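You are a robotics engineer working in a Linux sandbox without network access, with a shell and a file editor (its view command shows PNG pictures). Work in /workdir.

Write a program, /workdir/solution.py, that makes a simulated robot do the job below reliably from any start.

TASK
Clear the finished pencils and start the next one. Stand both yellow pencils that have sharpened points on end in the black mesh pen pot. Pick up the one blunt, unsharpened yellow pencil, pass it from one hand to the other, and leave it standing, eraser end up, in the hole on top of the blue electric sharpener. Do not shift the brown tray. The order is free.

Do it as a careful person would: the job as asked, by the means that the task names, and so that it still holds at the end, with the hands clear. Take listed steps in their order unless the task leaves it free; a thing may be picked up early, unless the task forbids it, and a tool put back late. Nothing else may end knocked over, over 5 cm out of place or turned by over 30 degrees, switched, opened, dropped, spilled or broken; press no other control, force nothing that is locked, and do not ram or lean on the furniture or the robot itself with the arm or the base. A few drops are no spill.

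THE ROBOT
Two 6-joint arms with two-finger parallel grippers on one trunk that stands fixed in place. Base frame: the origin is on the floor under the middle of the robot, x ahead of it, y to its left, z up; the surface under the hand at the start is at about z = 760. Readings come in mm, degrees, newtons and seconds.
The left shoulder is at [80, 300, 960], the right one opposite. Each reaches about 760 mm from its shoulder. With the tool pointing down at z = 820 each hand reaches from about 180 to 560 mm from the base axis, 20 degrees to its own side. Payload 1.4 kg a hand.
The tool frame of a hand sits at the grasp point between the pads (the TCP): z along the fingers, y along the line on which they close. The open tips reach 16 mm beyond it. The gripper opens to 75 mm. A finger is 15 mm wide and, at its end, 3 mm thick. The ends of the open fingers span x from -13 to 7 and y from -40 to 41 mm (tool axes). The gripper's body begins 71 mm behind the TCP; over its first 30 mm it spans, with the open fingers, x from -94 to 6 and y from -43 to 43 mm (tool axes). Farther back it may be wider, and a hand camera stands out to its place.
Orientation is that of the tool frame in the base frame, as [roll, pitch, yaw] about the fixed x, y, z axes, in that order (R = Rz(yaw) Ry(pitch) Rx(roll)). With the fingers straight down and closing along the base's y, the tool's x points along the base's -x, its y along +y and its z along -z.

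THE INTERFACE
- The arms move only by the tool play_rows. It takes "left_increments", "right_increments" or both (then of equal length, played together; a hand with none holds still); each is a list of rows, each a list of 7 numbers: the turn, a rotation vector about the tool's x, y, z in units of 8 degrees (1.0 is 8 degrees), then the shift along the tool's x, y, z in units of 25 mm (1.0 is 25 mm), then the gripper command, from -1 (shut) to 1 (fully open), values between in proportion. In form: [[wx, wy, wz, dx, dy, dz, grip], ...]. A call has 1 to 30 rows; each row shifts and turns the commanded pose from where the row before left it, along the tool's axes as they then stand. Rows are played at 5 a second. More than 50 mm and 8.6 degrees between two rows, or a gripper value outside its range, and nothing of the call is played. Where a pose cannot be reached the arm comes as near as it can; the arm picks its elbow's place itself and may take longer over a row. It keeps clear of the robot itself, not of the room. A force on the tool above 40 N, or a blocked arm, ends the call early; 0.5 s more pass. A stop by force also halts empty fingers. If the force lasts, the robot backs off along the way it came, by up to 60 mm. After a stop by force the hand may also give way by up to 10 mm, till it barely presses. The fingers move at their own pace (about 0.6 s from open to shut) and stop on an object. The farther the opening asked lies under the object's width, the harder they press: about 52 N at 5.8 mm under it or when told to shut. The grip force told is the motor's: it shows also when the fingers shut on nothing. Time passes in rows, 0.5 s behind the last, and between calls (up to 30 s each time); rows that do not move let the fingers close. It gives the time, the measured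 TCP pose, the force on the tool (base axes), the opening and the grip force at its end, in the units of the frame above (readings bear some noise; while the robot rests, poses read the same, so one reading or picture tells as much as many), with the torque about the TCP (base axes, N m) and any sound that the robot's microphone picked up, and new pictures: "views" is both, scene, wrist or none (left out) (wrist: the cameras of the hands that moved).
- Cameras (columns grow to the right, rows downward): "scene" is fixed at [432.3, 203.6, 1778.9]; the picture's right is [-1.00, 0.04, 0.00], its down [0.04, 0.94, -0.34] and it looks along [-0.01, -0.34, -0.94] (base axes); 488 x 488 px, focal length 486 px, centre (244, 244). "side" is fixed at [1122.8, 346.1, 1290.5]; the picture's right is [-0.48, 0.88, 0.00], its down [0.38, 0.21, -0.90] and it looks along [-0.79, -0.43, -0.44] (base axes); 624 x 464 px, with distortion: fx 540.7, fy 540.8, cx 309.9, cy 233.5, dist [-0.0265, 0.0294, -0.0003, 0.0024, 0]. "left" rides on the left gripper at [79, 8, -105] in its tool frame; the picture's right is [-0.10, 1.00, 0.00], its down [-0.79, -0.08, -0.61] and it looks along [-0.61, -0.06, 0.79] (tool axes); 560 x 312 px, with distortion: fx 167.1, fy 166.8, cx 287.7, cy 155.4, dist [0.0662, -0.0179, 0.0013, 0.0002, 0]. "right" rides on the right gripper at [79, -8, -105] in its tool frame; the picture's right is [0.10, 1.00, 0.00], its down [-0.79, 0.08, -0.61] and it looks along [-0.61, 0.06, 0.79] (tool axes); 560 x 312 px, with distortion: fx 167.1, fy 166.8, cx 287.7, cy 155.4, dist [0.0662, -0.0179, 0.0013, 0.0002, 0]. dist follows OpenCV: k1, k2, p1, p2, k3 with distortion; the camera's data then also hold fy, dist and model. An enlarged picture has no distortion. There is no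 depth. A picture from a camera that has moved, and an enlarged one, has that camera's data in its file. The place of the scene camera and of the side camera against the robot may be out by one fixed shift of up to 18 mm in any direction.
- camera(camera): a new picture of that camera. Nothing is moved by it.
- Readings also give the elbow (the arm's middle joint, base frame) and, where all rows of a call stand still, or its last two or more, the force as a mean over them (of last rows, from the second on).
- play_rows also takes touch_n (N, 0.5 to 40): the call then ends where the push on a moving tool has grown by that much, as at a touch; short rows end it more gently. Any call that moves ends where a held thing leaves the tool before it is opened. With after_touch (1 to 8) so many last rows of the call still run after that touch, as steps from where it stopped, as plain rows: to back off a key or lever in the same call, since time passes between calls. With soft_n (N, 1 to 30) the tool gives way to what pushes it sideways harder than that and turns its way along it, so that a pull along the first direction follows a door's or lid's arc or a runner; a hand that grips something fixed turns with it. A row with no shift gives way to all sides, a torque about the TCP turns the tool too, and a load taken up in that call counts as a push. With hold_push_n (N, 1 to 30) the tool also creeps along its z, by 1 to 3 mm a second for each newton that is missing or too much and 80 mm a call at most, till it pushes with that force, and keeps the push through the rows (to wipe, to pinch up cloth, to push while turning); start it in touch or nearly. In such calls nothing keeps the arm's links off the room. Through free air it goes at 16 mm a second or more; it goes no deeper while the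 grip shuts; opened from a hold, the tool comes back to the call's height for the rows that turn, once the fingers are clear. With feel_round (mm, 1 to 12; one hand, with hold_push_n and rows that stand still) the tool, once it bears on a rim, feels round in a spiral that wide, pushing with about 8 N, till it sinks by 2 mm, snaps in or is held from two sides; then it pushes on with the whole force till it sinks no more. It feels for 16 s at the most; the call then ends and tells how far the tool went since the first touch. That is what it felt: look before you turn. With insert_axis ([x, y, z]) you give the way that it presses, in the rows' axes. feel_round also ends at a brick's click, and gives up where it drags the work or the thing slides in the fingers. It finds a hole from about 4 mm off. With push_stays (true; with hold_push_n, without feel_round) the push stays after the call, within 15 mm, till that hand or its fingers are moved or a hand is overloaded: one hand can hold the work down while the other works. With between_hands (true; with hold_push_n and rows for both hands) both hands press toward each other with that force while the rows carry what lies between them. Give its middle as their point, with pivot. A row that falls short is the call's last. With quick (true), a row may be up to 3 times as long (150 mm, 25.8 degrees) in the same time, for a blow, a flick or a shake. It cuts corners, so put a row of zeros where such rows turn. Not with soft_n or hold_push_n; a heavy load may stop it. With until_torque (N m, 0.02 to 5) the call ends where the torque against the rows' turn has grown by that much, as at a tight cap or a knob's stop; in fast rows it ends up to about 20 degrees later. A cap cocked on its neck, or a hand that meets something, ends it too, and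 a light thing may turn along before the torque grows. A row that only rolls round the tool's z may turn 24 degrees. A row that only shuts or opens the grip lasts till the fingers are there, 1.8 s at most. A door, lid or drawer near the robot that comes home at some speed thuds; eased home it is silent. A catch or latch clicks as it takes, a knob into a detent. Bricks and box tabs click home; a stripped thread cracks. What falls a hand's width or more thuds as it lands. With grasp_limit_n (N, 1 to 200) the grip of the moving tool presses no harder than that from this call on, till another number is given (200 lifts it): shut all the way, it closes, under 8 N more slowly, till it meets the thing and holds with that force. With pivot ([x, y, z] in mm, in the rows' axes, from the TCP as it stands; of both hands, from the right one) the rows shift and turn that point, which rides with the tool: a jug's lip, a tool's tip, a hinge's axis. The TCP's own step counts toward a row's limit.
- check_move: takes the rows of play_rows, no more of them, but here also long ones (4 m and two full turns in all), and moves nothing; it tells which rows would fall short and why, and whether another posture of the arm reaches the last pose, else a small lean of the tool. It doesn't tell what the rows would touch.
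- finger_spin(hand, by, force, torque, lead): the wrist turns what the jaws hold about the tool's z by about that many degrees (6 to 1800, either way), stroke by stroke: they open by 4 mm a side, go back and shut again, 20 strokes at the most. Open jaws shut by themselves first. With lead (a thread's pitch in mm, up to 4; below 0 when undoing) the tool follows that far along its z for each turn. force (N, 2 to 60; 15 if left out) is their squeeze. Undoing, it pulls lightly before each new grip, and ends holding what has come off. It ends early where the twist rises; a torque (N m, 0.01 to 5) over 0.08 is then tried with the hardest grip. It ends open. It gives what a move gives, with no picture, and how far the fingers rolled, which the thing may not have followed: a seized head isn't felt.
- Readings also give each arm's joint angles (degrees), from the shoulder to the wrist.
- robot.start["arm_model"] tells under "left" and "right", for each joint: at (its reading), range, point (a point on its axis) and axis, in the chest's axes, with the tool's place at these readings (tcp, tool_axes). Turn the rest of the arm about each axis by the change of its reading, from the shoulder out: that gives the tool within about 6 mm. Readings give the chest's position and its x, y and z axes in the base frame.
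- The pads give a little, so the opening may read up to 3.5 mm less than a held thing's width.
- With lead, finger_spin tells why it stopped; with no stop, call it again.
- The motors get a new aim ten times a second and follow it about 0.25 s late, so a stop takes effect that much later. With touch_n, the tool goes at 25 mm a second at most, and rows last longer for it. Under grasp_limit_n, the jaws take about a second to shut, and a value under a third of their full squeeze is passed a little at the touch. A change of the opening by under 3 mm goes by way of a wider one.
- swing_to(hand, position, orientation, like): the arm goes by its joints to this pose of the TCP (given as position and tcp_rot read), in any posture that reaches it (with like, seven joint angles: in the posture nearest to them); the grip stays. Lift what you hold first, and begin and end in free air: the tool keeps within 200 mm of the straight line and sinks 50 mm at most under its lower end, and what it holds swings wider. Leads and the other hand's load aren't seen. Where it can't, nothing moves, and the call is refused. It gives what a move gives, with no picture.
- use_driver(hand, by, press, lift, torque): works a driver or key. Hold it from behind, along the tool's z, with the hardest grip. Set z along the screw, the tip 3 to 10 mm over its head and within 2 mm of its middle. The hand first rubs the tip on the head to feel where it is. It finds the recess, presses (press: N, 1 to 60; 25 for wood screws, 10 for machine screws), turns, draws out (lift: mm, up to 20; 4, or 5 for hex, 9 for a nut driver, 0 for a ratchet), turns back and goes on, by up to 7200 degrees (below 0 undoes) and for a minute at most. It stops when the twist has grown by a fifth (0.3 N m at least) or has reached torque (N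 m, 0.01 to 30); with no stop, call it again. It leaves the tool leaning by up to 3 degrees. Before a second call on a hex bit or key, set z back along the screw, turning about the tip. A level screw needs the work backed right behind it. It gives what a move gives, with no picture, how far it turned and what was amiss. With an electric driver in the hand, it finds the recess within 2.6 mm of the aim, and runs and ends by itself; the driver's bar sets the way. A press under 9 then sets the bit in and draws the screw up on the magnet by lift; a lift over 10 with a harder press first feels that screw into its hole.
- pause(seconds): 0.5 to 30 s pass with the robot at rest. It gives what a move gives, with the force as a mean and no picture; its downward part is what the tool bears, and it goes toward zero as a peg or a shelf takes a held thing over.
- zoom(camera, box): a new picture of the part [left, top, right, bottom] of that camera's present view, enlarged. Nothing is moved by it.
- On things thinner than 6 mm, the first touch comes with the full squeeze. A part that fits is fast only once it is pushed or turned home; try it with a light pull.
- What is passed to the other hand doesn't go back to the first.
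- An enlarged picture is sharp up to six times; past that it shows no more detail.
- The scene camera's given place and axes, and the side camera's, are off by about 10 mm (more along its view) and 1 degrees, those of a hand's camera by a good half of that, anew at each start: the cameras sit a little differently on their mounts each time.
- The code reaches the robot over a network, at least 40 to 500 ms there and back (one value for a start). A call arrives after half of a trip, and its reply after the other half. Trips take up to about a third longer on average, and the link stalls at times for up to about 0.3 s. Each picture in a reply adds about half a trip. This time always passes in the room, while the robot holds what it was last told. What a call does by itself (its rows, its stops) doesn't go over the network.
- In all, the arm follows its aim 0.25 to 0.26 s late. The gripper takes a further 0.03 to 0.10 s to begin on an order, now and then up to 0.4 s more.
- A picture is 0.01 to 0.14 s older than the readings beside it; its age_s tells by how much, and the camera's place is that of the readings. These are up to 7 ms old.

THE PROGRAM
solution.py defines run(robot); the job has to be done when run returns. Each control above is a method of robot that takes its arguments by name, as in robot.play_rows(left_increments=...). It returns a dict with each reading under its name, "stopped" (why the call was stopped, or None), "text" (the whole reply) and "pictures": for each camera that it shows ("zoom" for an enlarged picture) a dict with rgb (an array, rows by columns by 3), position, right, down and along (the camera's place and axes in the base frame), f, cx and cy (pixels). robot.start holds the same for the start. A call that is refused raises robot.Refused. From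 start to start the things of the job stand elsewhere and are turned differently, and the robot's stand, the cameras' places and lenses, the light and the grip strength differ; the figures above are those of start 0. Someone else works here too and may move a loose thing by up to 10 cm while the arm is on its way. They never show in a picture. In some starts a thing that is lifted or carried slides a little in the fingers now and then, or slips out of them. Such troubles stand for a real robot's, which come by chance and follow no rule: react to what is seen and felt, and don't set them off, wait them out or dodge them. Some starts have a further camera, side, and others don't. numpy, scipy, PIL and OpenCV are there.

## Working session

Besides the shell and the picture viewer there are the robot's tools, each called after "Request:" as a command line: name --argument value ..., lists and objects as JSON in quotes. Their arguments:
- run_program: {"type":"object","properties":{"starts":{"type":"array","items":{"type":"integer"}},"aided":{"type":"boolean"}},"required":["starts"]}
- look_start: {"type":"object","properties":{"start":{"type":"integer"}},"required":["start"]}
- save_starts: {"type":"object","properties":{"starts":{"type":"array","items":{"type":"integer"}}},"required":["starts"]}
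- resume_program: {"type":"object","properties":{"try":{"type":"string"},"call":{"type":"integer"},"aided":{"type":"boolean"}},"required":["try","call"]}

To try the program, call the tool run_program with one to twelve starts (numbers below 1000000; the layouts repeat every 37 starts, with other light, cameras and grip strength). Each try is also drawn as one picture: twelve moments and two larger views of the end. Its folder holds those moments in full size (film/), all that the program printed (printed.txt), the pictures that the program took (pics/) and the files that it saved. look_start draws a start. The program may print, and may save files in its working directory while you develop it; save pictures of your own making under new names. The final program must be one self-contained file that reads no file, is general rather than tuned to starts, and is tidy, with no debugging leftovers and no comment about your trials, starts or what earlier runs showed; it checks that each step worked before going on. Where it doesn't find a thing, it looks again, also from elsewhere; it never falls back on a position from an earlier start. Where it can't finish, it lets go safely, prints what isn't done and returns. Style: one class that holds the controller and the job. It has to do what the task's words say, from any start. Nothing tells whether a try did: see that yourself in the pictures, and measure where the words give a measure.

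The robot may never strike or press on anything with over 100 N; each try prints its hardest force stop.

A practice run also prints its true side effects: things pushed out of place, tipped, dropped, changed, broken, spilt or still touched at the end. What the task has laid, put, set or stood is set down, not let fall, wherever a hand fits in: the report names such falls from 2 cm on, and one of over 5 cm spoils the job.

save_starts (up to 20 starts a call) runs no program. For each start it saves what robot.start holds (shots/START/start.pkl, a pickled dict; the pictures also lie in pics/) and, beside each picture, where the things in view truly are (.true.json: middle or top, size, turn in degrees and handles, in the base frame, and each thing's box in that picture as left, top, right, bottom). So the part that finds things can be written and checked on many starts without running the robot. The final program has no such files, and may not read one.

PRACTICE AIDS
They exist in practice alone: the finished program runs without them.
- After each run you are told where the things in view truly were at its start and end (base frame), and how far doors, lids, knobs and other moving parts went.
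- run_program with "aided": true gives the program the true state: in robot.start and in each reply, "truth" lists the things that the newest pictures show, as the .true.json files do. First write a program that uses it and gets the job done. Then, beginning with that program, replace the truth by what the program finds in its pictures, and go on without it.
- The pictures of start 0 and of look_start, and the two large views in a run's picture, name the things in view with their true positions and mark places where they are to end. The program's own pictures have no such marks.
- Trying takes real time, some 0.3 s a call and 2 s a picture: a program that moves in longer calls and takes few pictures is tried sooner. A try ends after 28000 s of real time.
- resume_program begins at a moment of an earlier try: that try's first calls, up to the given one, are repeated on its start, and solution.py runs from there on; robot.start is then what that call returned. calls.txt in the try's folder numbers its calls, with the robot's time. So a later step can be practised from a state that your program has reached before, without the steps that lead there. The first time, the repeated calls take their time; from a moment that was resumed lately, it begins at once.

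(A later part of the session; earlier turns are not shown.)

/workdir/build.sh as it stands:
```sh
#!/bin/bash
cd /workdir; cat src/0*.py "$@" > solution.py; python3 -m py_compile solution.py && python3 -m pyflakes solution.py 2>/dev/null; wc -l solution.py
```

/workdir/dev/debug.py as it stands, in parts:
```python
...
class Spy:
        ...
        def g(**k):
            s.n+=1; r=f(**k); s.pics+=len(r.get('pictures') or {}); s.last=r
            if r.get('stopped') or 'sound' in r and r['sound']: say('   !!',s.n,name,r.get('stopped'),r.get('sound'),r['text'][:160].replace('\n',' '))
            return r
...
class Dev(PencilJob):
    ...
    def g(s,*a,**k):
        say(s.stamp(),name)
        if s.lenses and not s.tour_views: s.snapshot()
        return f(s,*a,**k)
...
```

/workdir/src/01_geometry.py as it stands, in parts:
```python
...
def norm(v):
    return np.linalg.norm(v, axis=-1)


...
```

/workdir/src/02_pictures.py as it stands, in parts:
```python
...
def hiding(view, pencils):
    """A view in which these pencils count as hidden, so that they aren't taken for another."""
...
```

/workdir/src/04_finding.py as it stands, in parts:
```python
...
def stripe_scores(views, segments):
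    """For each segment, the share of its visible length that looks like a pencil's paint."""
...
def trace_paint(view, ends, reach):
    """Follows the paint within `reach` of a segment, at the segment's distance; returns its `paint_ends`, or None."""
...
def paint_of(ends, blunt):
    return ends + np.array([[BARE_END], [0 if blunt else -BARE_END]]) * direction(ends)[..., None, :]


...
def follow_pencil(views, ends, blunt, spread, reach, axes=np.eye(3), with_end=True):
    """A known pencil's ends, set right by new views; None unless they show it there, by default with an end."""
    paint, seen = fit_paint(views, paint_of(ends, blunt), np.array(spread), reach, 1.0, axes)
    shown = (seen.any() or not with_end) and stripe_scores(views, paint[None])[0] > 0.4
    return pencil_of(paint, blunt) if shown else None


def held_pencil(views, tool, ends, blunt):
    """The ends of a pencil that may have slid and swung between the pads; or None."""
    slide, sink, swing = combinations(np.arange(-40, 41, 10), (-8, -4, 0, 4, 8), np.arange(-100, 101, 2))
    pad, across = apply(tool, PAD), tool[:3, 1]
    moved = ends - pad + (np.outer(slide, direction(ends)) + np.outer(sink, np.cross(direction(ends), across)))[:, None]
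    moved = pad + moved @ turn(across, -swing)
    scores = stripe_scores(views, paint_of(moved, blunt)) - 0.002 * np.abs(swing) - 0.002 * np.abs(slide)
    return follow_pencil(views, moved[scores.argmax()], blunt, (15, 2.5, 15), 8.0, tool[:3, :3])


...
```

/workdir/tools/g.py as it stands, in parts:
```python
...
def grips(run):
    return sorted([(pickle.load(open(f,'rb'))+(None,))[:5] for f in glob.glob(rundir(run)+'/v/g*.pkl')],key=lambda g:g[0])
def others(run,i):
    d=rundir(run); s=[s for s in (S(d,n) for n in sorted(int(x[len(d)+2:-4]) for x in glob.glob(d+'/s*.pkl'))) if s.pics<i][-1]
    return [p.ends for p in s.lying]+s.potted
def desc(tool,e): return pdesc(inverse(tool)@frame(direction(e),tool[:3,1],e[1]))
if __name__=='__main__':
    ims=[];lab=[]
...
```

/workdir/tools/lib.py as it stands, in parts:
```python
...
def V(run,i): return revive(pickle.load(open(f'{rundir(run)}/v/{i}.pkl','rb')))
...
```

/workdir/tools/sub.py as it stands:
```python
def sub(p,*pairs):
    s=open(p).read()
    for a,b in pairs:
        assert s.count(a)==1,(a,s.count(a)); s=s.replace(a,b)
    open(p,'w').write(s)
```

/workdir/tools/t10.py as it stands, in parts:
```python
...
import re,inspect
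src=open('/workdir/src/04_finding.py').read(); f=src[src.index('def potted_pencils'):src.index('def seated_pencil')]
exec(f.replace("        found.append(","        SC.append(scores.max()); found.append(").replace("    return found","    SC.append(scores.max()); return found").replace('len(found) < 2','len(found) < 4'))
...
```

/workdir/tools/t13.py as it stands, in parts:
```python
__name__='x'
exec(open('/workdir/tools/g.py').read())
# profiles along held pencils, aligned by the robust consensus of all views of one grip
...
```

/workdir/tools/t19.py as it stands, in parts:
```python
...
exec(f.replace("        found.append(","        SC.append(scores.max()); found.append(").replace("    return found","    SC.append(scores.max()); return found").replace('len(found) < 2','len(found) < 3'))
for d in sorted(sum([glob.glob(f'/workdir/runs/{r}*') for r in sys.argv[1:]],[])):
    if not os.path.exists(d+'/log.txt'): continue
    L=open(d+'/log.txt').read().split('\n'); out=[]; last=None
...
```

View /workdir/view/a.png

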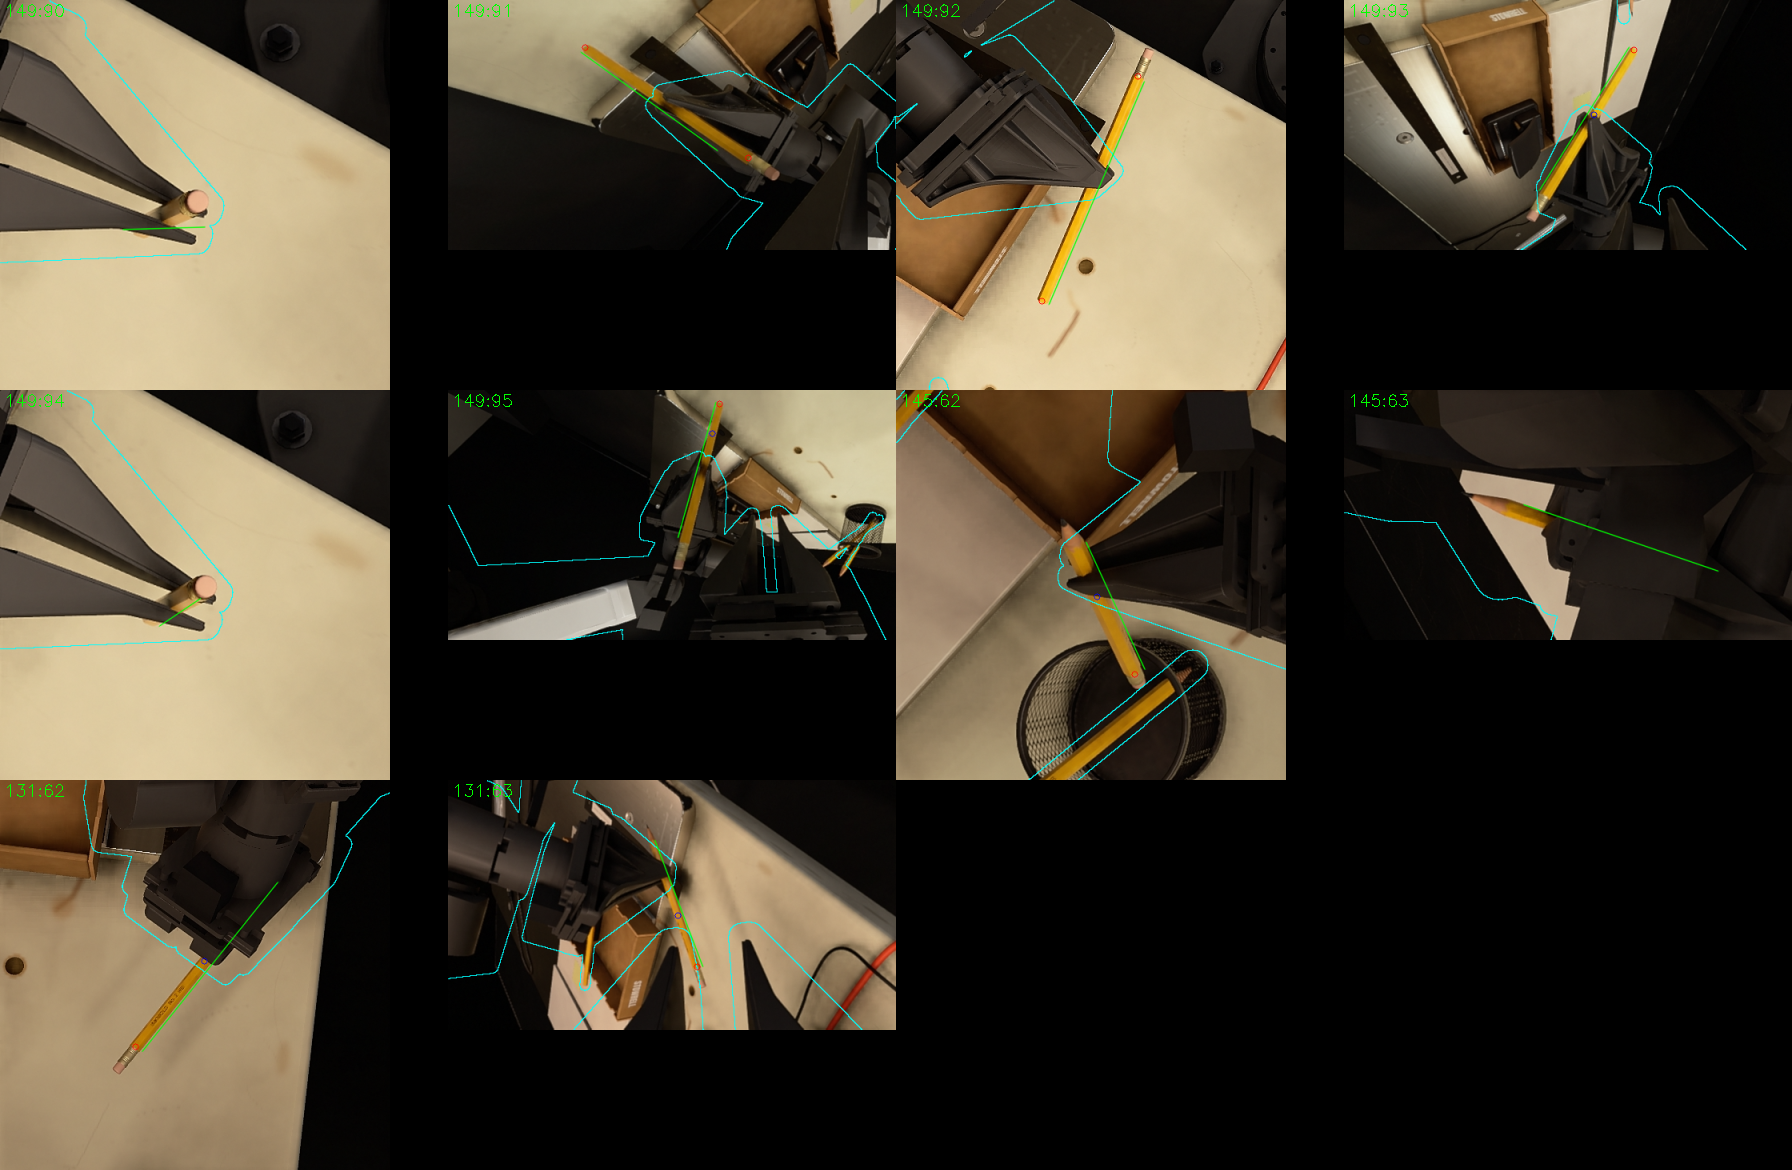

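```bash
cd /workdir && cat > tools/t21.py <<'EOF'
src=open('/workdir/tools/g.py').read(); exec(src[:src.index("if __name__")])
for d in sorted(sum([glob.glob(f'/workdir/runs/{r}*') for r in sys.argv[1:]],[])):
    if not os.path.exists(d+'/log.txt'): continue
    out=[]
    for ids,tool,ends,blunt,oth in grips(d):
        vs=[hiding(V(d,k),others(d,ids[0]) if oth is None else oth) for k in ids]
        e=held_pencil(vs,tool,ends,blunt)
        if e is None: out.append(f'{ids[-1]}:None'); continue
        p=paint_of(e,blunt); tr=[trace_paint(v,p,4.) for v in vs]
        ss=[stripe_scores([v],p[None])[0] for v in vs]
        n=sum(t is not None for t in tr)
        if n<2 or sorted(ss)[-2]<0.3: out.append(f'{ids[-1]}:'+'/'.join(f"{v.camera[0]}{'-' if t is None else sum(t[1])},{s:.1f}" for v,t,s in zip(vs,tr,ss))+f' d{norm(e-ends).max():.0f}')
    print(d[-12:],len(grips(d)),*out,flush=True)
EOF
export OMP_NUM_THREADS=1; (python3 tools/t21.py 020 015 > /tmp/a.txt &  python3 tools/t21.py 016 019 > /tmp/b.txt; wait); cat /tmp/a.txt /tmp/b.txt
```

```text
015_start113 7 72:s-,0.0/r1,0.7 d2 90:s-,0.7/r1,0.5 d2
015_start114 7 58:s-,0.0/r1,0.8 d6 72:s-,0.7/l1,0.7 d2 90:s-,0.0/r1,0.8 d2
015_start115 8 47:s-,0.2/l2,0.8 d5 71:None 90:s-,0.7/r1,0.6 d2
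015_start116 6 47:s-,0.0/l1,0.8 d7 61:s-,0.7/l1,0.7 d4 79:s-,0.7/r1,0.8 d3
015_start117 7 47:s-,0.0/l1,0.7 d2 61:None 80:s-,0.2/r1,0.6 d3
015_start118 7 47:s-,0.2/l1,0.8 d2 117:s-,0.0/r2,0.7 d1 119:r1,0.6/r-,0.2 d3
015_start144 9 49:s-,0.3/l2,0.8 d2 84:s-,0.0/r1,0.7 d9 86:s-,0.0/r1,0.8 d2 106:s-,0.2/r1,0.8 d7
015_start148 7 61:s-,0.0/l1,0.8 d3 71:s2,0.2/l0,0.7 d2 89:s-,0.0/r1,0.7 d2
020_start131 8 77:s-,0.0/l1,0.7 d4 97:s-,0.3/r2,0.5 d4
020_start145 7 47:s-,0.1/r1,0.7 d4 63:s1,0.7/l-,0.0 d12 64:s1,0.7 d3 79:s-,0.1/l2,0.8 d4 84:s-,0.4/r1,0.6 d6
020_start146 7 75:s-,0.4/r1,0.7 d6 126:s-,0.2/r2,0.7 d3 128:r-,0.4/r1,0.6 d1
020_start147 7 47:s-,0.0/r1,0.8 d2 75:s-,0.0/r1,0.8 d7 96:s-,0.3/r2,0.7 d3 98:r-,0.4/r1,0.6 d0
020_start149 9 76:s-,0.5/r1,0.8 d4 91:s-,0.0/l2,0.7 d21 95:s-,0.3/l1,0.7 d4 100:s-,0.7/r1,0.5 d4
020_start150 7 64:s-,0.0/l1,0.7 d4 76:s-,0.0/r1,0.7 d4 91:s-,0.5/l1,0.7 d2 96:s-,0.7/r1,0.6 d2
016_start119 11 86:None 116:s-,0.7/r1,0.8 d4
016_start120 8 47:s-,0.0/r2,0.7 d3 58:s-,0.0/r1,0.8 d4 82:s-,0.0/r1,0.8 d5 100:s-,0.2/r2,0.6 d2 102:r-,0.2/r1,0.6 d2
016_start121 6 74:s-,0.4/l2,0.7 d4 79:s-,0.0/r1,0.8 d4
016_start122 8 82:s-,0.2/l1,0.8 d4 100:s-,0.0/r2,0.7 d2
016_start123 6 47:s-,0.8/l1,0.8 d5 61:s-,0.2/l1,0.7 d7 79:s-,0.0/r1,0.8 d6
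016_start124 6 75:s-,0.4/l1,0.6 d2 80:s-,0.7/r1,0.8 d4
016_start125 8 61:s-,0.0/l1,0.7 d9 63:s-,0.0/l1,0.7 d1 77:s-,0.2/l1,0.7 d10 79:s-,0.0/l2,0.8 d8 84:s-,0.0/r1,0.6 d6
016_start126 8 47:s-,0.0/l1,0.7 d3 71:s-,0.0/l1,0.7 d4 91:s-,0.6/r2,0.6 d1 93:r-,0.3/r1,0.6 d3
016_start127 6 47:s-,0.0/l2,0.8 d3 79:s-,0.7/r1,0.7 d3
016_start128 7 47:s-,0.2/l1,0.7 d1 61:s-,0.3/l1,0.7 d4 71:s-,0.0/r1,0.7 d4 84:s-,0.4/l2,0.8 d2 89:s-,0.7/r1,0.8 d5
016_start129 7 61:s-,0.6/l1,0.7 d9 63:s-,0.7/l1,0.7 d7 81:s-,0.0/r1,0.5 d3
016_start130 8 72:s-,0.2/l1,0.7 d3 95:s-,0.1/l2,0.7 d5 100:s-,0.4/r1,0.7 d4
019_start132 7 74:s-,0.6/l2,0.7 d2 87:s-,0.5/l2,0.8 d1 92:None
019_start133 5 55:s-,0.0/r1,0.7 d7 71:s-,0.7/l2,0.7 d5 76:s-,0.3/r1,0.5 d3
019_start134 8 47:s-,0.0/r1,0.7 d10 49:s-,0.0/r1,0.7 d2 89:s-,0.2/l2,0.7 d3
019_start135 3 47:s-,0.0/l1,0.7 d8 49:s-,0.0/l1,0.8 d2 68:s-,0.7/l1,0.7 d4
019_start136 7 84:s-,0.2/l2,0.8 d10 86:s-,0.4/l2,0.7 d10 88:s-,0.6/l2,0.8 d6
019_start137 10 47:s-,0.3/l2,0.7 d4 71:None 90:s-,0.0/r1,0.6 d33 92:s-,0.0/r1,0.8 d34 94:s-,0.0/r1,0.8 d5
019_start138 8 93:s-,0.0/r1,0.8 d4 106:s-,0.0/l2,0.7 d5 111:s-,0.0/r1,0.7 d7
019_start139 6 78:s-,0.2/l2,0.7 d3 83:s-,0.0/r1,0.7 d3
019_start140 10 47:s-,0.0/l2,0.7 d4 62:s-,0.1/l2,0.7 d3 76:None 77:None 80:s-,0.2/l1,0.7 d7 100:s-,0.7/r1,0.7 d4
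019_start141 6 86:s-,0.7/l1,0.7 d4 114:s-,0.0/r2,0.7 d4
019_start142 14 61:s1,0.6/l1,0.3 d11 63:s-,0.6/l1,0.6 d12 65:s-,0.7/l1,0.2 d1 79:s-,0.4/l2,0.6 d8 81:s-,0.4/l1,0.6 d4 86:s-,0.0/r1,0.8 d3 98:s-,0.0/r1,0.6 d4 109:None 123:s-,0.0/r1,0.6 d1
019_start143 6 47:s-,0.4/l2,0.7 d6 61:s-,0.7/l1,0.7 d7 79:s-,0.4/r1,0.6 d8
```

```bash
cd /workdir && for d in runs/01[569]_* runs/020_*; do echo -n "${d: -12} "; awk '/put_in_sharpener/{f=1} /look_round/{f=0} f&&/glide/{printf "%s ", $3}' $d/log.txt; echo; done | grep False
```

```text
015_start144 False True 
016_start126 False False True 
016_start127 False True 
019_start139 False False True 
019_start142 False False False True 
020_start146 False True 
```

```bash
cd /workdir && cat > /tmp/e.py <<'EOF'
exec(open('/workdir/tools/sub.py').read())
sub('/workdir/src/04_finding.py',
('''    """The ends of a pencil that may have slid and swung between the pads; or None."""
''','''    """The ends of a pencil that may have slid and swung between the pads; or None. Of two views, both must show it."""
'''),
("""    return follow_pencil(views, moved[scores.argmax()], blunt, (15, 2.5, 15), 8.0, tool[:3, :3])
""","""    if len(views) < 3 and not all(trace_paint(view, paint_of(moved[scores.argmax()], blunt), 8.0) for view in views):
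        return None
    return follow_pencil(views, moved[scores.argmax()], blunt, (15, 2.5, 15), 8.0, tool[:3, :3])
"""))
EOF
python3 /tmp/e.py; sed -n '/^def held_pencil/,/^def potted/p' src/04_finding.py
```

```text
def held_pencil(views, tool, ends, blunt):
    """The ends of a pencil that may have slid and swung between the pads; or None. Of two views, both must show it."""
    slide, sink, swing = combinations(np.arange(-40, 41, 10), (-8, -4, 0, 4, 8), np.arange(-100, 101, 2))
    pad, across = apply(tool, PAD), tool[:3, 1]
    moved = ends - pad + (np.outer(slide, direction(ends)) + np.outer(sink, np.cross(direction(ends), across)))[:, None]
    moved = pad + moved @ turn(across, -swing)
    scores = stripe_scores(views, paint_of(moved, blunt)) - 0.002 * np.abs(swing) - 0.002 * np.abs(slide)
    if len(views) < 3 and not all(trace_paint(view, paint_of(moved[scores.argmax()], blunt), 8.0) for view in views):
        return None
    return follow_pencil(views, moved[scores.argmax()], blunt, (15, 2.5, 15), 8.0, tool[:3, :3])


def potted_pencils(view, rim):
```

```bash
cd /workdir && cat > /tmp/e.py <<'EOF'
exec(open('/workdir/tools/sub.py').read())
sub('/workdir/src/04_finding.py',
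("""    if len(views) < 3 and not all(trace_paint(view, paint_of(moved[scores.argmax()], blunt), 8.0) for view in views):
        return None
    return follow_pencil(views, moved[scores.argmax()], blunt, (15, 2.5, 15), 8.0, tool[:3, :3])
""","""    best = moved[scores.argmax()]
    if len(views) < 3 and not all(trace_paint(view, paint_of(best, blunt), 8.0) for view in views):
        return None
    return follow_pencil(views, best, blunt, (15, 2.5, 15), 8.0, tool[:3, :3])
"""))
EOF
python3 /tmp/e.py; ./build.sh dev/debug.py
```

```text
1928 solution.py
```

Request:
run_program --starts '[183,151,152,153,154,155,156,157,158,159,160,161]'

```text
start 183: the program ran to its end; ended at 556 s after 313 calls; force stops 0; side effects: none; picture: runs/021_start183/film.png
truly, at the start (base frame, mm): sharpened pencil middle [543.0, -21.0, 764.0], turned -36.0 degrees; pen pot top [778.0, -25.0, 764.0], turned 88.0 degrees; sharpened pencil middle [634.0, -152.0, 820.0], turned -173.0 degrees; unsharpened pencil middle [644.0, -245.0, 821.0], turned 2.0 degrees; electric sharpener hole top [523.0, 191.0, 872.0], turned -96.0 degrees; steel ruler middle [503.0, -271.0, 780.0], turned -90.0 degrees; shavings bin middle [510.0, 203.0, 859.0], turned -96.0 degrees; electric pencil sharpener middle [523.0, 191.0, 840.0], turned -96.0 degrees; small barrel plug middle [514.0, 137.0, 781.0], turned -6.0 degrees; eraser middle [460.0, 490.0, 766.0], turned -65.0 degrees; hole punch lever middle [625.0, -338.0, 846.0], turned to -0.0 degrees (shut 0.0, open 16.0); sharpener lead middle [598.0, 272.0, 771.0]; pencil tray middle [635.0, -262.0, 802.0], turned -90.0 degrees; hole punch middle [635.0, -338.0, 807.0], turned -90.0 degrees; extension cord middle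 [584.0, 181.0, 710.0]; square work board middle [711.0, -301.0, 782.0], turned -89.0 degrees
truly, at the end (base frame, mm): sharpened pencil middle [762.0, -37.0, 841.0], turned 36.0 degrees; pen pot top [778.0, -25.0, 764.0], turned 88.0 degrees; sharpened pencil middle [764.0, -26.0, 859.0], turned -125.0 degrees; unsharpened pencil middle [523.0, 191.0, 967.0], turned -158.0 degrees; electric sharpener hole top [523.0, 191.0, 872.0], turned -96.0 degrees; eraser middle [460.0, 490.0, 766.0], turned -65.0 degrees; thick black cable middle [484.0, -681.0, 753.0]; notepad middle [560.0, 650.0, 764.0], turned -86.0 degrees; hole punch lever middle [625.0, -338.0, 846.0], turned to -0.0 degrees (shut 0.0, open 16.0); steel ruler middle [503.0, -271.0, 780.0], turned -90.0 degrees; shavings bin middle [510.0, 203.0, 859.0], turned -96.0 degrees
truly, parts that move: hole punch lever turns from 0 (shut) to 16 (open) degrees: -0 at the start, -0 to -0 on the way, -0 at the end; sharpener rotor turns from 0 (shut) to 360 (open) degrees: -0 at the start, -0 to -0 on the way, -0 at the end; clamp lever turns from -3 (shut) to 75 (open) degrees: -0.5 at the start, -0.5 to -0.5 on the way, -0.5 at the end
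Done.
[c313 p108 t556 r1054]

start 151: the program ran to its end; ended at 656 s after 330 calls; force stops 0; side effects: none; picture: runs/021_start151/film.png
truly, at the start (base frame, mm): sharpened pencil middle [514.0, -47.0, 764.0], turned -76.0 degrees; pen pot top [621.0, 1.0, 764.0], turned 1.0 degrees; sharpened pencil middle [584.0, -152.0, 820.0], turned -173.0 degrees; unsharpened pencil middle [594.0, -245.0, 821.0], turned 2.0 degrees; electric sharpener hole top [473.0, 191.0, 872.0], turned -96.0 degrees; steel ruler middle [453.0, -271.0, 780.0], turned -90.0 degrees; shavings bin middle [460.0, 203.0, 859.0], turned -96.0 degrees; electric pencil sharpener middle [473.0, 191.0, 840.0], turned -96.0 degrees; hole punch lever middle [575.0, -338.0, 846.0], turned to -0.0 degrees (shut 0.0, open 16.0); sharpener lead middle [548.0, 272.0, 771.0]; small barrel plug middle [464.0, 137.0, 781.0], turned -6.0 degrees; pencil tray middle [585.0, -262.0, 802.0], turned -90.0 degrees; hole punch middle [585.0, -338.0, 807.0], turned -90.0 degrees; eraser middle [410.0, 490.0, 766.0], turned -65.0 degrees; extension cord middle [534.0, 181.0, 710.0]; square work board middle [661.0, -301.0, 782.0], turned -89.0 degrees
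truly, at the end (base frame, mm): sharpened pencil middle [640.0, 2.0, 841.0], turned -179.0 degrees; pen pot top [621.0, 1.0, 764.0], turned 1.0 degrees; sharpened pencil middle [599.0, 1.0, 844.0], turned 160.0 degrees; unsharpened pencil middle [473.0, 192.0, 967.0], turned -75.0 degrees; electric sharpener hole top [473.0, 191.0, 872.0], turned -96.0 degrees; eraser middle [410.0, 490.0, 766.0], turned -65.0 degrees; thick black cable middle [434.0, -681.0, 753.0]; hole punch lever middle [575.0, -337.0, 846.0], turned to -0.0 degrees (shut 0.0, open 16.0); notepad middle [510.0, 650.0, 764.0], turned -86.0 degrees; steel ruler middle [453.0, -271.0, 780.0], turned -90.0 degrees; shavings bin middle [460.0, 203.0, 859.0], turned -96.0 degrees; hole punch middle [585.0, -337.0, 807.0], turned -90.0 degrees
truly, parts that move: hole punch lever turns from 0 (shut) to 16 (open) degrees: -0 at the start, -0 to -0 on the way, -0 at the end; sharpener rotor turns from 0 (shut) to 360 (open) degrees: -0 at the start, -0 to -0 on the way, -0 at the end
Done.
[c330 p112 t656 r1141]

start 152: the program ran to its end; ended at 565 s after 320 calls; force stops 0; side effects: none; picture: runs/021_start152/film.png
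truly, at the start (base frame, mm): sharpened pencil middle [531.0, -93.0, 764.0], turned 79.0 degrees; pen pot top [745.0, -88.0, 764.0], turned 168.0 degrees; sharpened pencil middle [584.0, -202.0, 820.0], turned -173.0 degrees; unsharpened pencil middle [594.0, -295.0, 821.0], turned 2.0 degrees; electric sharpener hole top [473.0, 141.0, 872.0], turned -96.0 degrees; steel ruler middle [453.0, -321.0, 780.0], turned -90.0 degrees; shavings bin middle [460.0, 153.0, 859.0], turned -96.0 degrees; sharpener rotor middle [473.0, 141.0, 874.0], turned to -0.0 degrees (shut 0.0, open 360.0); eraser middle [410.0, 440.0, 766.0], turned -65.0 degrees; electric pencil sharpener middle [473.0, 141.0, 840.0], turned -96.0 degrees; hole punch lever middle [575.0, -388.0, 846.0], turned to -0.0 degrees (shut 0.0, open 16.0); sharpener lead middle [548.0, 222.0, 771.0]; pencil tray middle [585.0, -312.0, 802.0], turned -90.0 degrees; hole punch middle [585.0, -388.0, 807.0], turned -90.0 degrees; small barrel plug middle [464.0, 87.0, 781.0], turned -6.0 degrees; extension cord middle [534.0, 131.0, 710.0]
truly, at the end (base frame, mm): sharpened pencil middle [767.0, -96.0, 844.0], turned 2.0 degrees; pen pot top [745.0, -88.0, 764.0], turned 168.0 degrees; sharpened pencil middle [759.0, -68.0, 845.0], turned -147.0 degrees; unsharpened pencil middle [473.0, 141.0, 967.0], turned -78.0 degrees; electric sharpener hole top [473.0, 141.0, 872.0], turned -96.0 degrees; eraser middle [410.0, 440.0, 766.0], turned -65.0 degrees; hole punch lever middle [575.0, -388.0, 846.0], turned to -0.0 degrees (shut 0.0, open 16.0); notepad middle [510.0, 600.0, 764.0], turned -86.0 degrees; steel ruler middle [453.0, -321.0, 780.0], turned -90.0 degrees; thick black cable middle [434.0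, -731.0, 753.0]; hole punch middle [585.0, -388.0, 807.0], turned -90.0 degrees; pencil tray middle [585.0, -312.0, 802.0], turned -90.0 degrees
truly, parts that move: sharpener rotor turns from 0 (shut) to 360 (open) degrees: -0 at the start, -0 to -0 on the way, -0 at the end; hole punch lever turns from 0 (shut) to 16 (open) degrees: -0 at the start, -0 to -0 on the way, -0 at the end; clamp lever turns from -3 (shut) to 75 (open) degrees: -0.5 at the start, -0.5 to -0.5 on the way, -0.5 at the end
Done.
[c320 p110 t565 r1061]

start 153: the program ran to its end; ended at 487 s after 265 calls; force stops 0; side effects: none; picture: runs/021_start153/film.png
truly, at the start (base frame, mm): sharpened pencil middle [466.0, -80.0, 764.0], turned -1.0 degrees; pen pot top [596.0, 37.0, 764.0], turned -11.0 degrees; sharpened pencil middle [584.0, -152.0, 820.0], turned -173.0 degrees; unsharpened pencil middle [594.0, -245.0, 821.0], turned 2.0 degrees; electric sharpener hole top [473.0, 191.0, 872.0], turned -96.0 degrees; shavings bin middle [460.0, 203.0, 859.0], turned -96.0 degrees; steel ruler middle [453.0, -271.0, 780.0], turned -90.0 degrees; electric pencil sharpener middle [473.0, 191.0, 840.0], turned -96.0 degrees; hole punch lever middle [575.0, -338.0, 846.0], turned to -0.0 degrees (shut 0.0, open 16.0); sharpener lead middle [548.0, 272.0, 771.0]; small barrel plug middle [464.0, 137.0, 781.0], turned -6.0 degrees; pencil tray middle [585.0, -262.0, 802.0], turned -90.0 degrees; hole punch middle [585.0, -338.0, 807.0], turned -90.0 degrees; eraser middle [410.0, 490.0, 766.0], turned -65.0 degrees; extension cord middle [534.0, 181.0, 710.0]; square work board middle [661.0, -301.0, 782.0], turned -89.0 degrees
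truly, at the end (base frame, mm): sharpened pencil middle [617.0, 40.0, 844.0], turned 4.0 degrees; pen pot top [596.0, 37.0, 764.0], turned -11.0 degrees; sharpened pencil middle [590.0, 14.0, 845.0], turned -133.0 degrees; unsharpened pencil middle [473.0, 191.0, 967.0], turned -90.0 degrees; electric sharpener hole top [473.0, 191.0, 872.0], turned -96.0 degrees; eraser middle [410.0, 490.0, 766.0], turned -65.0 degrees; thick black cable middle [434.0, -681.0, 753.0]; hole punch lever middle [575.0, -337.0, 846.0], turned to -0.0 degrees (shut 0.0, open 16.0); notepad middle [510.0, 650.0, 764.0], turned -86.0 degrees; steel ruler middle [453.0, -271.0, 780.0], turned -90.0 degrees; hole punch middle [585.0, -337.0, 807.0], turned -90.0 degrees; shavings bin middle [460.0, 203.0, 859.0], turned -96.0 degrees
truly, parts that move: hole punch lever turns from 0 (shut) to 16 (open) degrees: -0 at the start, -0 to -0 on the way, -0 at the end; sharpener rotor turns from 0 (shut) to 360 (open) degrees: -0 at the start, -0 to -0 on the way, -0 at the end
Done.
[c265 p97 t487 r947]

start 154: the program ran to its end; ended at 503 s after 277 calls; force stops 0; side effects: none; picture: runs/021_start154/film.png
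truly, at the start (base frame, mm): sharpened pencil middle [419.0, -62.0, 764.0], turned -50.0 degrees; pen pot top [550.0, -24.0, 764.0], turned 3.0 degrees; sharpened pencil middle [534.0, -152.0, 820.0], turned -173.0 degrees; unsharpened pencil middle [544.0, -245.0, 821.0], turned 2.0 degrees; electric sharpener hole top [423.0, 191.0, 872.0], turned -96.0 degrees; shavings bin middle [410.0, 203.0, 859.0], turned -96.0 degrees; steel ruler middle [403.0, -271.0, 780.0], turned -90.0 degrees; sharpener rotor middle [423.0, 191.0, 874.0], turned to -0.0 degrees (shut 0.0, open 360.0); electric pencil sharpener middle [423.0, 191.0, 840.0], turned -96.0 degrees; hole punch lever middle [525.0, -338.0, 846.0], turned to -0.0 degrees (shut 0.0, open 16.0); sharpener lead middle [498.0, 272.0, 771.0]; pencil tray middle [535.0, -262.0, 802.0], turned -90.0 degrees; hole punch middle [535.0, -338.0, 807.0], turned -90.0 degrees; small barrel plug middle [414.0, 137.0, 781.0], turned -6.0 degrees; eraser middle [360.0, 490.0, 766.0], turned -65.0 degrees; extension cord middle [484.0, 181.0, 710.0]
truly, at the end (base frame, mm): sharpened pencil middle [568.0, -17.0, 841.0], turned -171.0 degrees; pen pot top [550.0, -24.0, 764.0], turned 3.0 degrees; sharpened pencil middle [533.0, -11.0, 844.0], turned 126.0 degrees; unsharpened pencil middle [423.0, 192.0, 967.0], turned -128.0 degrees; electric sharpener hole top [423.0, 191.0, 872.0], turned -96.0 degrees; eraser middle [360.0, 490.0, 766.0], turned -65.0 degrees; hole punch lever middle [525.0, -338.0, 846.0], turned to -0.0 degrees (shut 0.0, open 16.0); notepad middle [460.0, 650.0, 764.0], turned -86.0 degrees; thick black cable middle [384.0, -681.0, 753.0]; hole punch middle [535.0, -338.0, 807.0], turned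 -90.0 degrees; steel ruler middle [403.0, -271.0, 780.0], turned -90.0 degrees; thick cable connector middle [584.0, -674.0, 788.0], turned 27.0 degrees; shavings bin middle [410.0, 203.0, 859.0], turned -96.0 degrees; marker pen middle [600.0, 450.0, 769.0], turned -10.0 degrees; pencil tray middle [535.0, -262.0, 802.0], turned -90.0 degrees
truly, parts that move: sharpener rotor turns from 0 (shut) to 360 (open) degrees: -0 at the start, -0 to -0 on the way, -0 at the end; hole punch lever turns from 0 (shut) to 16 (open) degrees: -0 at the start, -0 to -0 on the way, -0 at the end
Done.
[c277 p99 t503 r982]

start 155: the program ran to its end; ended at 1316 s after 860 calls; force stops 0; side effects: none; picture: runs/021_start155/film.png
truly, at the start (base frame, mm): sharpened pencil middle [491.0, -50.0, 764.0], turned 138.0 degrees; pen pot top [799.0, -80.0, 764.0], turned 2.0 degrees; sharpened pencil middle [634.0, -152.0, 820.0], turned -173.0 degrees; unsharpened pencil middle [644.0, -245.0, 821.0], turned 2.0 degrees; electric sharpener hole top [523.0, 191.0, 872.0], turned -96.0 degrees; steel ruler middle [503.0, -271.0, 780.0], turned -90.0 degrees; shavings bin middle [510.0, 203.0, 859.0], turned -96.0 degrees; electric pencil sharpener middle [523.0, 191.0, 840.0], turned -96.0 degrees; small barrel plug middle [514.0, 137.0, 781.0], turned -6.0 degrees; eraser middle [460.0, 490.0, 766.0], turned -65.0 degrees; sharpener lead middle [598.0, 272.0, 771.0]; hole punch lever middle [625.0, -338.0, 846.0], turned to -0.0 degrees (shut 0.0, open 16.0); pencil tray middle [635.0, -262.0, 802.0], turned -90.0 degrees; hole punch middle [635.0, -338.0, 807.0], turned -90.0 degrees; extension cord middle [584.0, 181.0, 710.0]; square work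 board middle [711.0, -301.0, 782.0], turned -89.0 degrees
truly, at the end (base frame, mm): sharpened pencil middle [780.0, -90.0, 843.0], turned -154.0 degrees; pen pot top [799.0, -80.0, 764.0], turned 2.0 degrees; sharpened pencil middle [773.0, -73.0, 849.0], turned -176.0 degrees; unsharpened pencil middle [522.0, 191.0, 967.0], turned -144.0 degrees; electric sharpener hole top [523.0, 191.0, 872.0], turned -96.0 degrees; eraser middle [460.0, 490.0, 766.0], turned -65.0 degrees; thick black cable middle [484.0, -681.0, 753.0]; notepad middle [560.0, 650.0, 764.0], turned -86.0 degrees; hole punch lever middle [625.0, -338.0, 846.0], turned to -0.0 degrees (shut 0.0, open 16.0); steel ruler middle [503.0, -271.0, 780.0], turned -90.0 degrees
truly, parts that move: hole punch lever turns from 0 (shut) to 16 (open) degrees: -0 at the start, -0 to -0 on the way, -0 at the end; sharpener rotor turns from 0 (shut) to 360 (open) degrees: -0 at the start, -0 to -0 on the way, -0 at the end; clamp lever turns from -3 (shut) to 75 (open) degrees: -0.5 at the start, -0.5 to -0.5 on the way, -0.5 at the end
Trouble: the pencil does not go into the sharpener.
Trouble: the pencil does not go into the sharpener.
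Done.
[c860 p162 t1316 r2240]

start 156: the program ran to its end; ended at 788 s after 419 calls; force stops 0; side effects: none; picture: runs/021_start156/film.png
truly, at the start (base frame, mm): sharpened pencil middle [597.0, -79.0, 764.0], turned -28.0 degrees; pen pot top [745.0, -42.0, 764.0], turned -95.0 degrees; sharpened pencil middle [634.0, -152.0, 820.0], turned -173.0 degrees; unsharpened pencil middle [644.0, -245.0, 821.0], turned 2.0 degrees; electric sharpener hole top [523.0, 191.0, 872.0], turned -96.0 degrees; steel ruler middle [503.0, -271.0, 780.0], turned -90.0 degrees; shavings bin middle [510.0, 203.0, 859.0], turned -96.0 degrees; electric pencil sharpener middle [523.0, 191.0, 840.0], turned -96.0 degrees; small barrel plug middle [514.0, 137.0, 781.0], turned -6.0 degrees; sharpener lead middle [598.0, 272.0, 771.0]; hole punch lever middle [625.0, -338.0, 846.0], turned to -0.0 degrees (shut 0.0, open 16.0); eraser middle [460.0, 490.0, 766.0], turned -65.0 degrees; pencil tray middle [635.0, -262.0, 802.0], turned -90.0 degrees; hole punch middle [635.0, -338.0, 807.0], turned -90.0 degrees; extension cord middle [584.0, 181.0, 710.0]; square work board middle [711.0, -301.0, 782.0], turned -89.0 degrees
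truly, at the end (base frame, mm): sharpened pencil middle [761.0, -54.0, 842.0], turned 134.0 degrees; pen pot top [745.0, -42.0, 764.0], turned -95.0 degrees; sharpened pencil middle [753.0, -63.0, 844.0], turned -51.0 degrees; unsharpened pencil middle [523.0, 191.0, 967.0], turned -148.0 degrees; electric sharpener hole top [523.0, 191.0, 872.0], turned -96.0 degrees; eraser middle [460.0, 490.0, 766.0], turned -65.0 degrees; thick black cable middle [484.0, -681.0, 753.0]; hole punch lever middle [625.0, -338.0, 846.0], turned to -0.0 degrees (shut 0.0, open 16.0); notepad middle [560.0, 650.0, 764.0], turned -86.0 degrees; steel ruler middle [503.0, -271.0, 780.0], turned -90.0 degrees; shavings bin middle [509.0, 203.0, 859.0], turned -96.0 degrees
truly, parts that move: hole punch lever turns from 0 (shut) to 16 (open) degrees: -0 at the start, -0 to -0 on the way, -0 at the end; sharpener rotor turns from 0 (shut) to 360 (open) degrees: -0 at the start, -0 to -0 on the way, -0 at the end
Done.
[c419 p123 t788 r1370]

start 157: the program ran to its end; ended at 686 s after 389 calls; force stops 0; side effects: none; picture: runs/021_start157/film.png
truly, at the start (base frame, mm): sharpened pencil middle [540.0, 82.0, 764.0], turned 17.0 degrees; pen pot top [709.0, 81.0, 764.0], turned -101.0 degrees; sharpened pencil middle [634.0, -102.0, 820.0], turned -173.0 degrees; unsharpened pencil middle [644.0, -195.0, 821.0], turned 2.0 degrees; electric sharpener hole top [523.0, 241.0, 872.0], turned -96.0 degrees; shavings bin middle [510.0, 253.0, 859.0], turned -96.0 degrees; sharpener rotor middle [523.0, 241.0, 874.0], turned to -0.0 degrees (shut 0.0, open 360.0); electric pencil sharpener middle [523.0, 241.0, 840.0], turned -96.0 degrees; steel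 ruler middle [503.0, -221.0, 780.0], turned -90.0 degrees; small barrel plug middle [514.0, 187.0, 781.0], turned -6.0 degrees; hole punch lever middle [625.0, -288.0, 846.0], turned to -0.0 degrees (shut 0.0, open 16.0); sharpener lead middle [598.0, 322.0, 771.0]; hole punch middle [635.0, -288.0, 807.0], turned -90.0 degrees; extension cord middle [584.0, 231.0, 710.0]; pencil tray middle [635.0, -212.0, 802.0], turned -90.0 degrees; eraser middle [460.0, 540.0, 766.0], turned -65.0 degrees
truly, at the end (base frame, mm): sharpened pencil middle [730.0, 77.0, 843.0], turned -9.0 degrees; pen pot top [709.0, 81.0, 764.0], turned -101.0 degrees; sharpened pencil middle [729.0, 85.0, 842.0], turned 170.0 degrees; unsharpened pencil middle [523.0, 241.0, 967.0], turned -118.0 degrees; electric sharpener hole top [523.0, 241.0, 872.0], turned -96.0 degrees; eraser middle [460.0, 540.0, 766.0], turned -65.0 degrees; thick black cable middle [484.0, -631.0, 753.0]; shavings bin middle [510.0, 253.0, 859.0], turned -96.0 degrees
truly, parts that move: sharpener rotor turns from 0 (shut) to 360 (open) degrees: -0 at the start, -0 to -0 on the way, -0 at the end; hole punch lever turns from 0 (shut) to 16 (open) degrees: -0 at the start, -0 to -0 on the way, -0 at the end; clamp lever turns from -3 (shut) to 75 (open) degrees: -0.5 at the start, -0.5 to -0.5 on the way, -0.5 at the end
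Done.
[c389 p126 t686 r1205]

start 158: the program ran to its end; ended at 582 s after 325 calls; force stops 0; side effects: none; picture: runs/021_start158/film.png
truly, at the start (base frame, mm): sharpened pencil middle [383.0, -75.0, 764.0], turned -121.0 degrees; pen pot top [741.0, -30.0, 764.0], turned -44.0 degrees; sharpened pencil middle [534.0, -202.0, 820.0], turned -173.0 degrees; unsharpened pencil middle [544.0, -295.0, 821.0], turned 2.0 degrees; electric sharpener hole top [423.0, 141.0, 872.0], turned -96.0 degrees; steel ruler middle [403.0, -321.0, 780.0], turned -90.0 degrees; shavings bin middle [410.0, 153.0, 859.0], turned -96.0 degrees; hole punch lever middle [525.0, -388.0, 846.0], turned to -0.0 degrees (shut 0.0, open 16.0); sharpener rotor middle [423.0, 141.0, 874.0], turned to -0.0 degrees (shut 0.0, open 360.0); pencil tray middle [535.0, -312.0, 802.0], turned -90.0 degrees; sharpener lead middle [498.0, 222.0, 771.0]; electric pencil sharpener middle [423.0, 141.0, 840.0], turned -96.0 degrees; hole punch middle [535.0, -388.0, 807.0], turned -90.0 degrees; eraser middle [360.0, 440.0, 766.0], turned -65.0 degrees; small barrel plug middle [414.0, 87.0, 781.0], turned -6.0 degrees; square work board middle [611.0, -351.0, 782.0], turned -89.0 degrees
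truly, at the end (base frame, mm): sharpened pencil middle [754.0, -45.0, 841.0], turned 139.0 degrees; pen pot top [741.0, -30.0, 764.0], turned -44.0 degrees; sharpened pencil middle [761.0, -35.0, 842.0], turned 145.0 degrees; unsharpened pencil middle [423.0, 141.0, 967.0], turned -145.0 degrees; electric sharpener hole top [423.0, 141.0, 872.0], turned -96.0 degrees; eraser middle [360.0, 440.0, 766.0], turned -65.0 degrees; hole punch lever middle [525.0, -387.0, 846.0], turned to -0.0 degrees (shut 0.0, open 16.0); notepad middle [460.0, 600.0, 764.0], turned -86.0 degrees; steel ruler middle [403.0, -321.0, 780.0], turned -90.0 degrees; hole punch middle [535.0, -387.0, 807.0], turned -90.0 degrees; thick black cable middle [384.0, -731.0, 753.0]; pencil tray middle [535.0, -311.0, 802.0], turned -90.0 degrees; marker pen middle [600.0, 400.0, 769.0], turned -10.0 degrees
truly, parts that move: hole punch lever turns from 0 (shut) to 16 (open) degrees: -0 at the start, -0 to -0 on the way, -0 at the end; sharpener rotor turns from 0 (shut) to 360 (open) degrees: -0 at the start, -0 to -0 on the way, -0 at the end; outlet switch turns from -9 (shut) to 9 (open) degrees: 9 at the start, 9 to 9 on the way, 9 at the end; clamp lever turns from -3 (shut) to 75 (open) degrees: -0.5 at the start, -0.5 to -0.5 on the way, -0.5 at the end
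Done.
[c325 p111 t582 r1075]

start 159: the program ran to its end; ended at 767 s after 378 calls; force stops 0; side effects: none; picture: runs/021_start159/film.png
truly, at the start (base frame, mm): sharpened pencil middle [473.0, -156.0, 764.0], turned 179.0 degrees; pen pot top [749.0, -34.0, 764.0], turned 47.0 degrees; sharpened pencil middle [634.0, -202.0, 820.0], turned -173.0 degrees; unsharpened pencil middle [644.0, -295.0, 821.0], turned 2.0 degrees; electric sharpener hole top [523.0, 141.0, 872.0], turned -96.0 degrees; steel ruler middle [503.0, -321.0, 780.0], turned -90.0 degrees; shavings bin middle [510.0, 153.0, 859.0], turned -96.0 degrees; eraser middle [460.0, 440.0, 766.0], turned -65.0 degrees; sharpener rotor middle [523.0, 141.0, 874.0], turned to -0.0 degrees (shut 0.0, open 360.0); electric pencil sharpener middle [523.0, 141.0, 840.0], turned -96.0 degrees; sharpener lead middle [598.0, 222.0, 771.0]; hole punch lever middle [625.0, -388.0, 846.0], turned to -0.0 degrees (shut 0.0, open 16.0); pencil tray middle [635.0, -312.0, 802.0], turned -90.0 degrees; small barrel plug middle [514.0, 87.0, 781.0], turned -6.0 degrees; hole punch middle [635.0, -388.0, 807.0], turned -90.0 degrees; extension cord middle [584.0, 131.0, 710.0]
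truly, at the end (base frame, mm): sharpened pencil middle [765.0, -46.0, 842.0], turned 156.0 degrees; pen pot top [749.0, -34.0, 764.0], turned 47.0 degrees; sharpened pencil middle [773.0, -26.0, 846.0], turned -168.0 degrees; unsharpened pencil middle [523.0, 141.0, 967.0], turned -33.0 degrees; electric sharpener hole top [523.0, 141.0, 872.0], turned -96.0 degrees; eraser middle [460.0, 440.0, 766.0], turned -65.0 degrees; hole punch lever middle [625.0, -388.0, 846.0], turned to -0.0 degrees (shut 0.0, open 16.0); steel ruler middle [503.0, -321.0, 780.0], turned -90.0 degrees; notepad middle [560.0, 600.0, 764.0], turned -86.0 degrees; thick black cable middle [484.0, -731.0, 753.0]; hole punch middle [635.0, -388.0, 807.0], turned -90.0 degrees
truly, parts that move: sharpener rotor turns from 0 (shut) to 360 (open) degrees: -0 at the start, -0 to -0 on the way, -0 at the end; hole punch lever turns from 0 (shut) to 16 (open) degrees: -0 at the start, -0 to -0 on the way, -0 at the end; clamp lever turns from -3 (shut) to 75 (open) degrees: -0.5 at the start, -0.5 to -0.5 on the way, -0.5 at the end
Done.
[c378 p123 t767 r1320]

start 160: the program ran to its end; ended at 565 s after 282 calls; force stops 0; side effects: none; picture: runs/021_start160/film.png
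truly, at the start (base frame, mm): sharpened pencil middle [418.0, -130.0, 764.0], turned -23.0 degrees; pen pot top [615.0, -21.0, 764.0], turned 73.0 degrees; sharpened pencil middle [534.0, -202.0, 820.0], turned -173.0 degrees; unsharpened pencil middle [544.0, -295.0, 821.0], turned 2.0 degrees; electric sharpener hole top [423.0, 141.0, 872.0], turned -96.0 degrees; steel ruler middle [403.0, -321.0, 780.0], turned -90.0 degrees; shavings bin middle [410.0, 153.0, 859.0], turned -96.0 degrees; hole punch lever middle [525.0, -388.0, 846.0], turned to -0.0 degrees (shut 0.0, open 16.0); sharpener rotor middle [423.0, 141.0, 874.0], turned to -0.0 degrees (shut 0.0, open 360.0); pencil tray middle [535.0, -312.0, 802.0], turned -90.0 degrees; sharpener lead middle [498.0, 222.0, 771.0]; electric pencil sharpener middle [423.0, 141.0, 840.0], turned -96.0 degrees; eraser middle [360.0, 440.0, 766.0], turned -65.0 degrees; hole punch middle [535.0, -388.0, 807.0], turned -90.0 degrees; small barrel plug middle [414.0, 87.0, 781.0], turned -6.0 degrees; square work board middle [611.0, -351.0, 782.0], turned -89.0 degrees
truly, at the end (base frame, mm): sharpened pencil middle [600.0, -34.0, 842.0], turned 29.0 degrees; pen pot top [615.0, -21.0, 764.0], turned 73.0 degrees; sharpened pencil middle [634.0, -20.0, 842.0], turned 171.0 degrees; unsharpened pencil middle [423.0, 141.0, 967.0], turned -89.0 degrees; electric sharpener hole top [423.0, 141.0, 872.0], turned -96.0 degrees; hole punch lever middle [525.0, -388.0, 846.0], turned to -0.0 degrees (shut 0.0, open 16.0); eraser middle [360.0, 440.0, 766.0], turned -65.0 degrees; notepad middle [460.0, 600.0, 764.0], turned -86.0 degrees; steel ruler middle [403.0, -321.0, 780.0], turned -90.0 degrees; hole punch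 middle [535.0, -388.0, 807.0], turned -90.0 degrees; thick black cable middle [384.0, -731.0, 753.0]; pencil tray middle [535.0, -312.0, 802.0], turned -90.0 degrees; thick cable connector middle [584.0, -724.0, 788.0], turned 27.0 degrees
truly, parts that move: hole punch lever turns from 0 (shut) to 16 (open) degrees: -0 at the start, -0 to -0 on the way, -0 at the end; sharpener rotor turns from 0 (shut) to 360 (open) degrees: -0 at the start, -0 to -0 on the way, -0 at the end; outlet switch turns from -9 (shut) to 9 (open) degrees: 9 at the start, 9 to 9 on the way, 9 at the end; clamp lever turns from -3 (shut) to 75 (open) degrees: -0.5 at the start, -0.5 to -0.5 on the way, -0.5 at the end
Done.
[c282 p99 t565 r1068]

start 161: the program ran to its end; ended at 651 s after 336 calls; force stops 0; side effects: none; picture: runs/021_start161/film.png
truly, at the start (base frame, mm): sharpened pencil middle [388.0, -37.0, 764.0], turned 26.0 degrees; pen pot top [722.0, -34.0, 764.0], turned -4.0 degrees; sharpened pencil middle [534.0, -152.0, 820.0], turned -173.0 degrees; unsharpened pencil middle [544.0, -245.0, 821.0], turned 2.0 degrees; electric sharpener hole top [423.0, 191.0, 872.0], turned -96.0 degrees; shavings bin middle [410.0, 203.0, 859.0], turned -96.0 degrees; steel ruler middle [403.0, -271.0, 780.0], turned -90.0 degrees; sharpener rotor middle [423.0, 191.0, 874.0], turned to -0.0 degrees (shut 0.0, open 360.0); hole punch lever middle [525.0, -338.0, 846.0], turned to -0.0 degrees (shut 0.0, open 16.0); electric pencil sharpener middle [423.0, 191.0, 840.0], turned -96.0 degrees; sharpener lead middle [498.0, 272.0, 771.0]; pencil tray middle [535.0, -262.0, 802.0], turned -90.0 degrees; hole punch middle [535.0, -338.0, 807.0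], turned -90.0 degrees; small barrel plug middle [414.0, 137.0, 781.0], turned -6.0 degrees; eraser middle [360.0, 490.0, 766.0], turned -65.0 degrees; extension cord middle [484.0, 181.0, 710.0]
truly, at the end (base frame, mm): sharpened pencil middle [737.0, -50.0, 844.0], turned -31.0 degrees; pen pot top [722.0, -34.0, 764.0], turned -4.0 degrees; sharpened pencil middle [740.0, -42.0, 841.0], turned 150.0 degrees; unsharpened pencil middle [423.0, 191.0, 967.0], turned -97.0 degrees; electric sharpener hole top [423.0, 191.0, 872.0], turned -96.0 degrees; hole punch lever middle [525.0, -338.0, 846.0], turned to -0.0 degrees (shut 0.0, open 16.0); notepad middle [460.0, 650.0, 764.0], turned -86.0 degrees; thick black cable middle [384.0, -681.0, 753.0]; hole punch middle [535.0, -338.0, 807.0], turned -90.0 degrees; sharpener rotor middle [423.0, 191.0, 874.0], turned to -0.0 degrees (shut 0.0, open 360.0); shavings bin middle [410.0, 203.0, 859.0], turned -96.0 degrees; steel ruler middle [403.0, -271.0, 780.0], turned -90.0 degrees; thick cable connector middle [584.0, -674.0, 788.0], turned 27.0 degrees; marker pen middle [600.0, 450.0, 769.0], turned -10.0 degrees; sharpener lead middle [498.0, 272.0, 771.0]; electric pencil sharpener middle [423.0, 191.0, 840.0], turned -96.0 degrees
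truly, parts that move: sharpener rotor turns from 0 (shut) to 360 (open) degrees: -0 at the start, -0 to -0 on the way, -0 at the end; hole punch lever turns from 0 (shut) to 16 (open) degrees: -0 at the start, -0 to -0 on the way, -0 at the end; clamp lever turns from -3 (shut) to 75 (open) degrees: -0.5 at the start, -0.5 to -0.5 on the way, -0.5 at the end
Done.
[c336 p113 t650 r1226]
```

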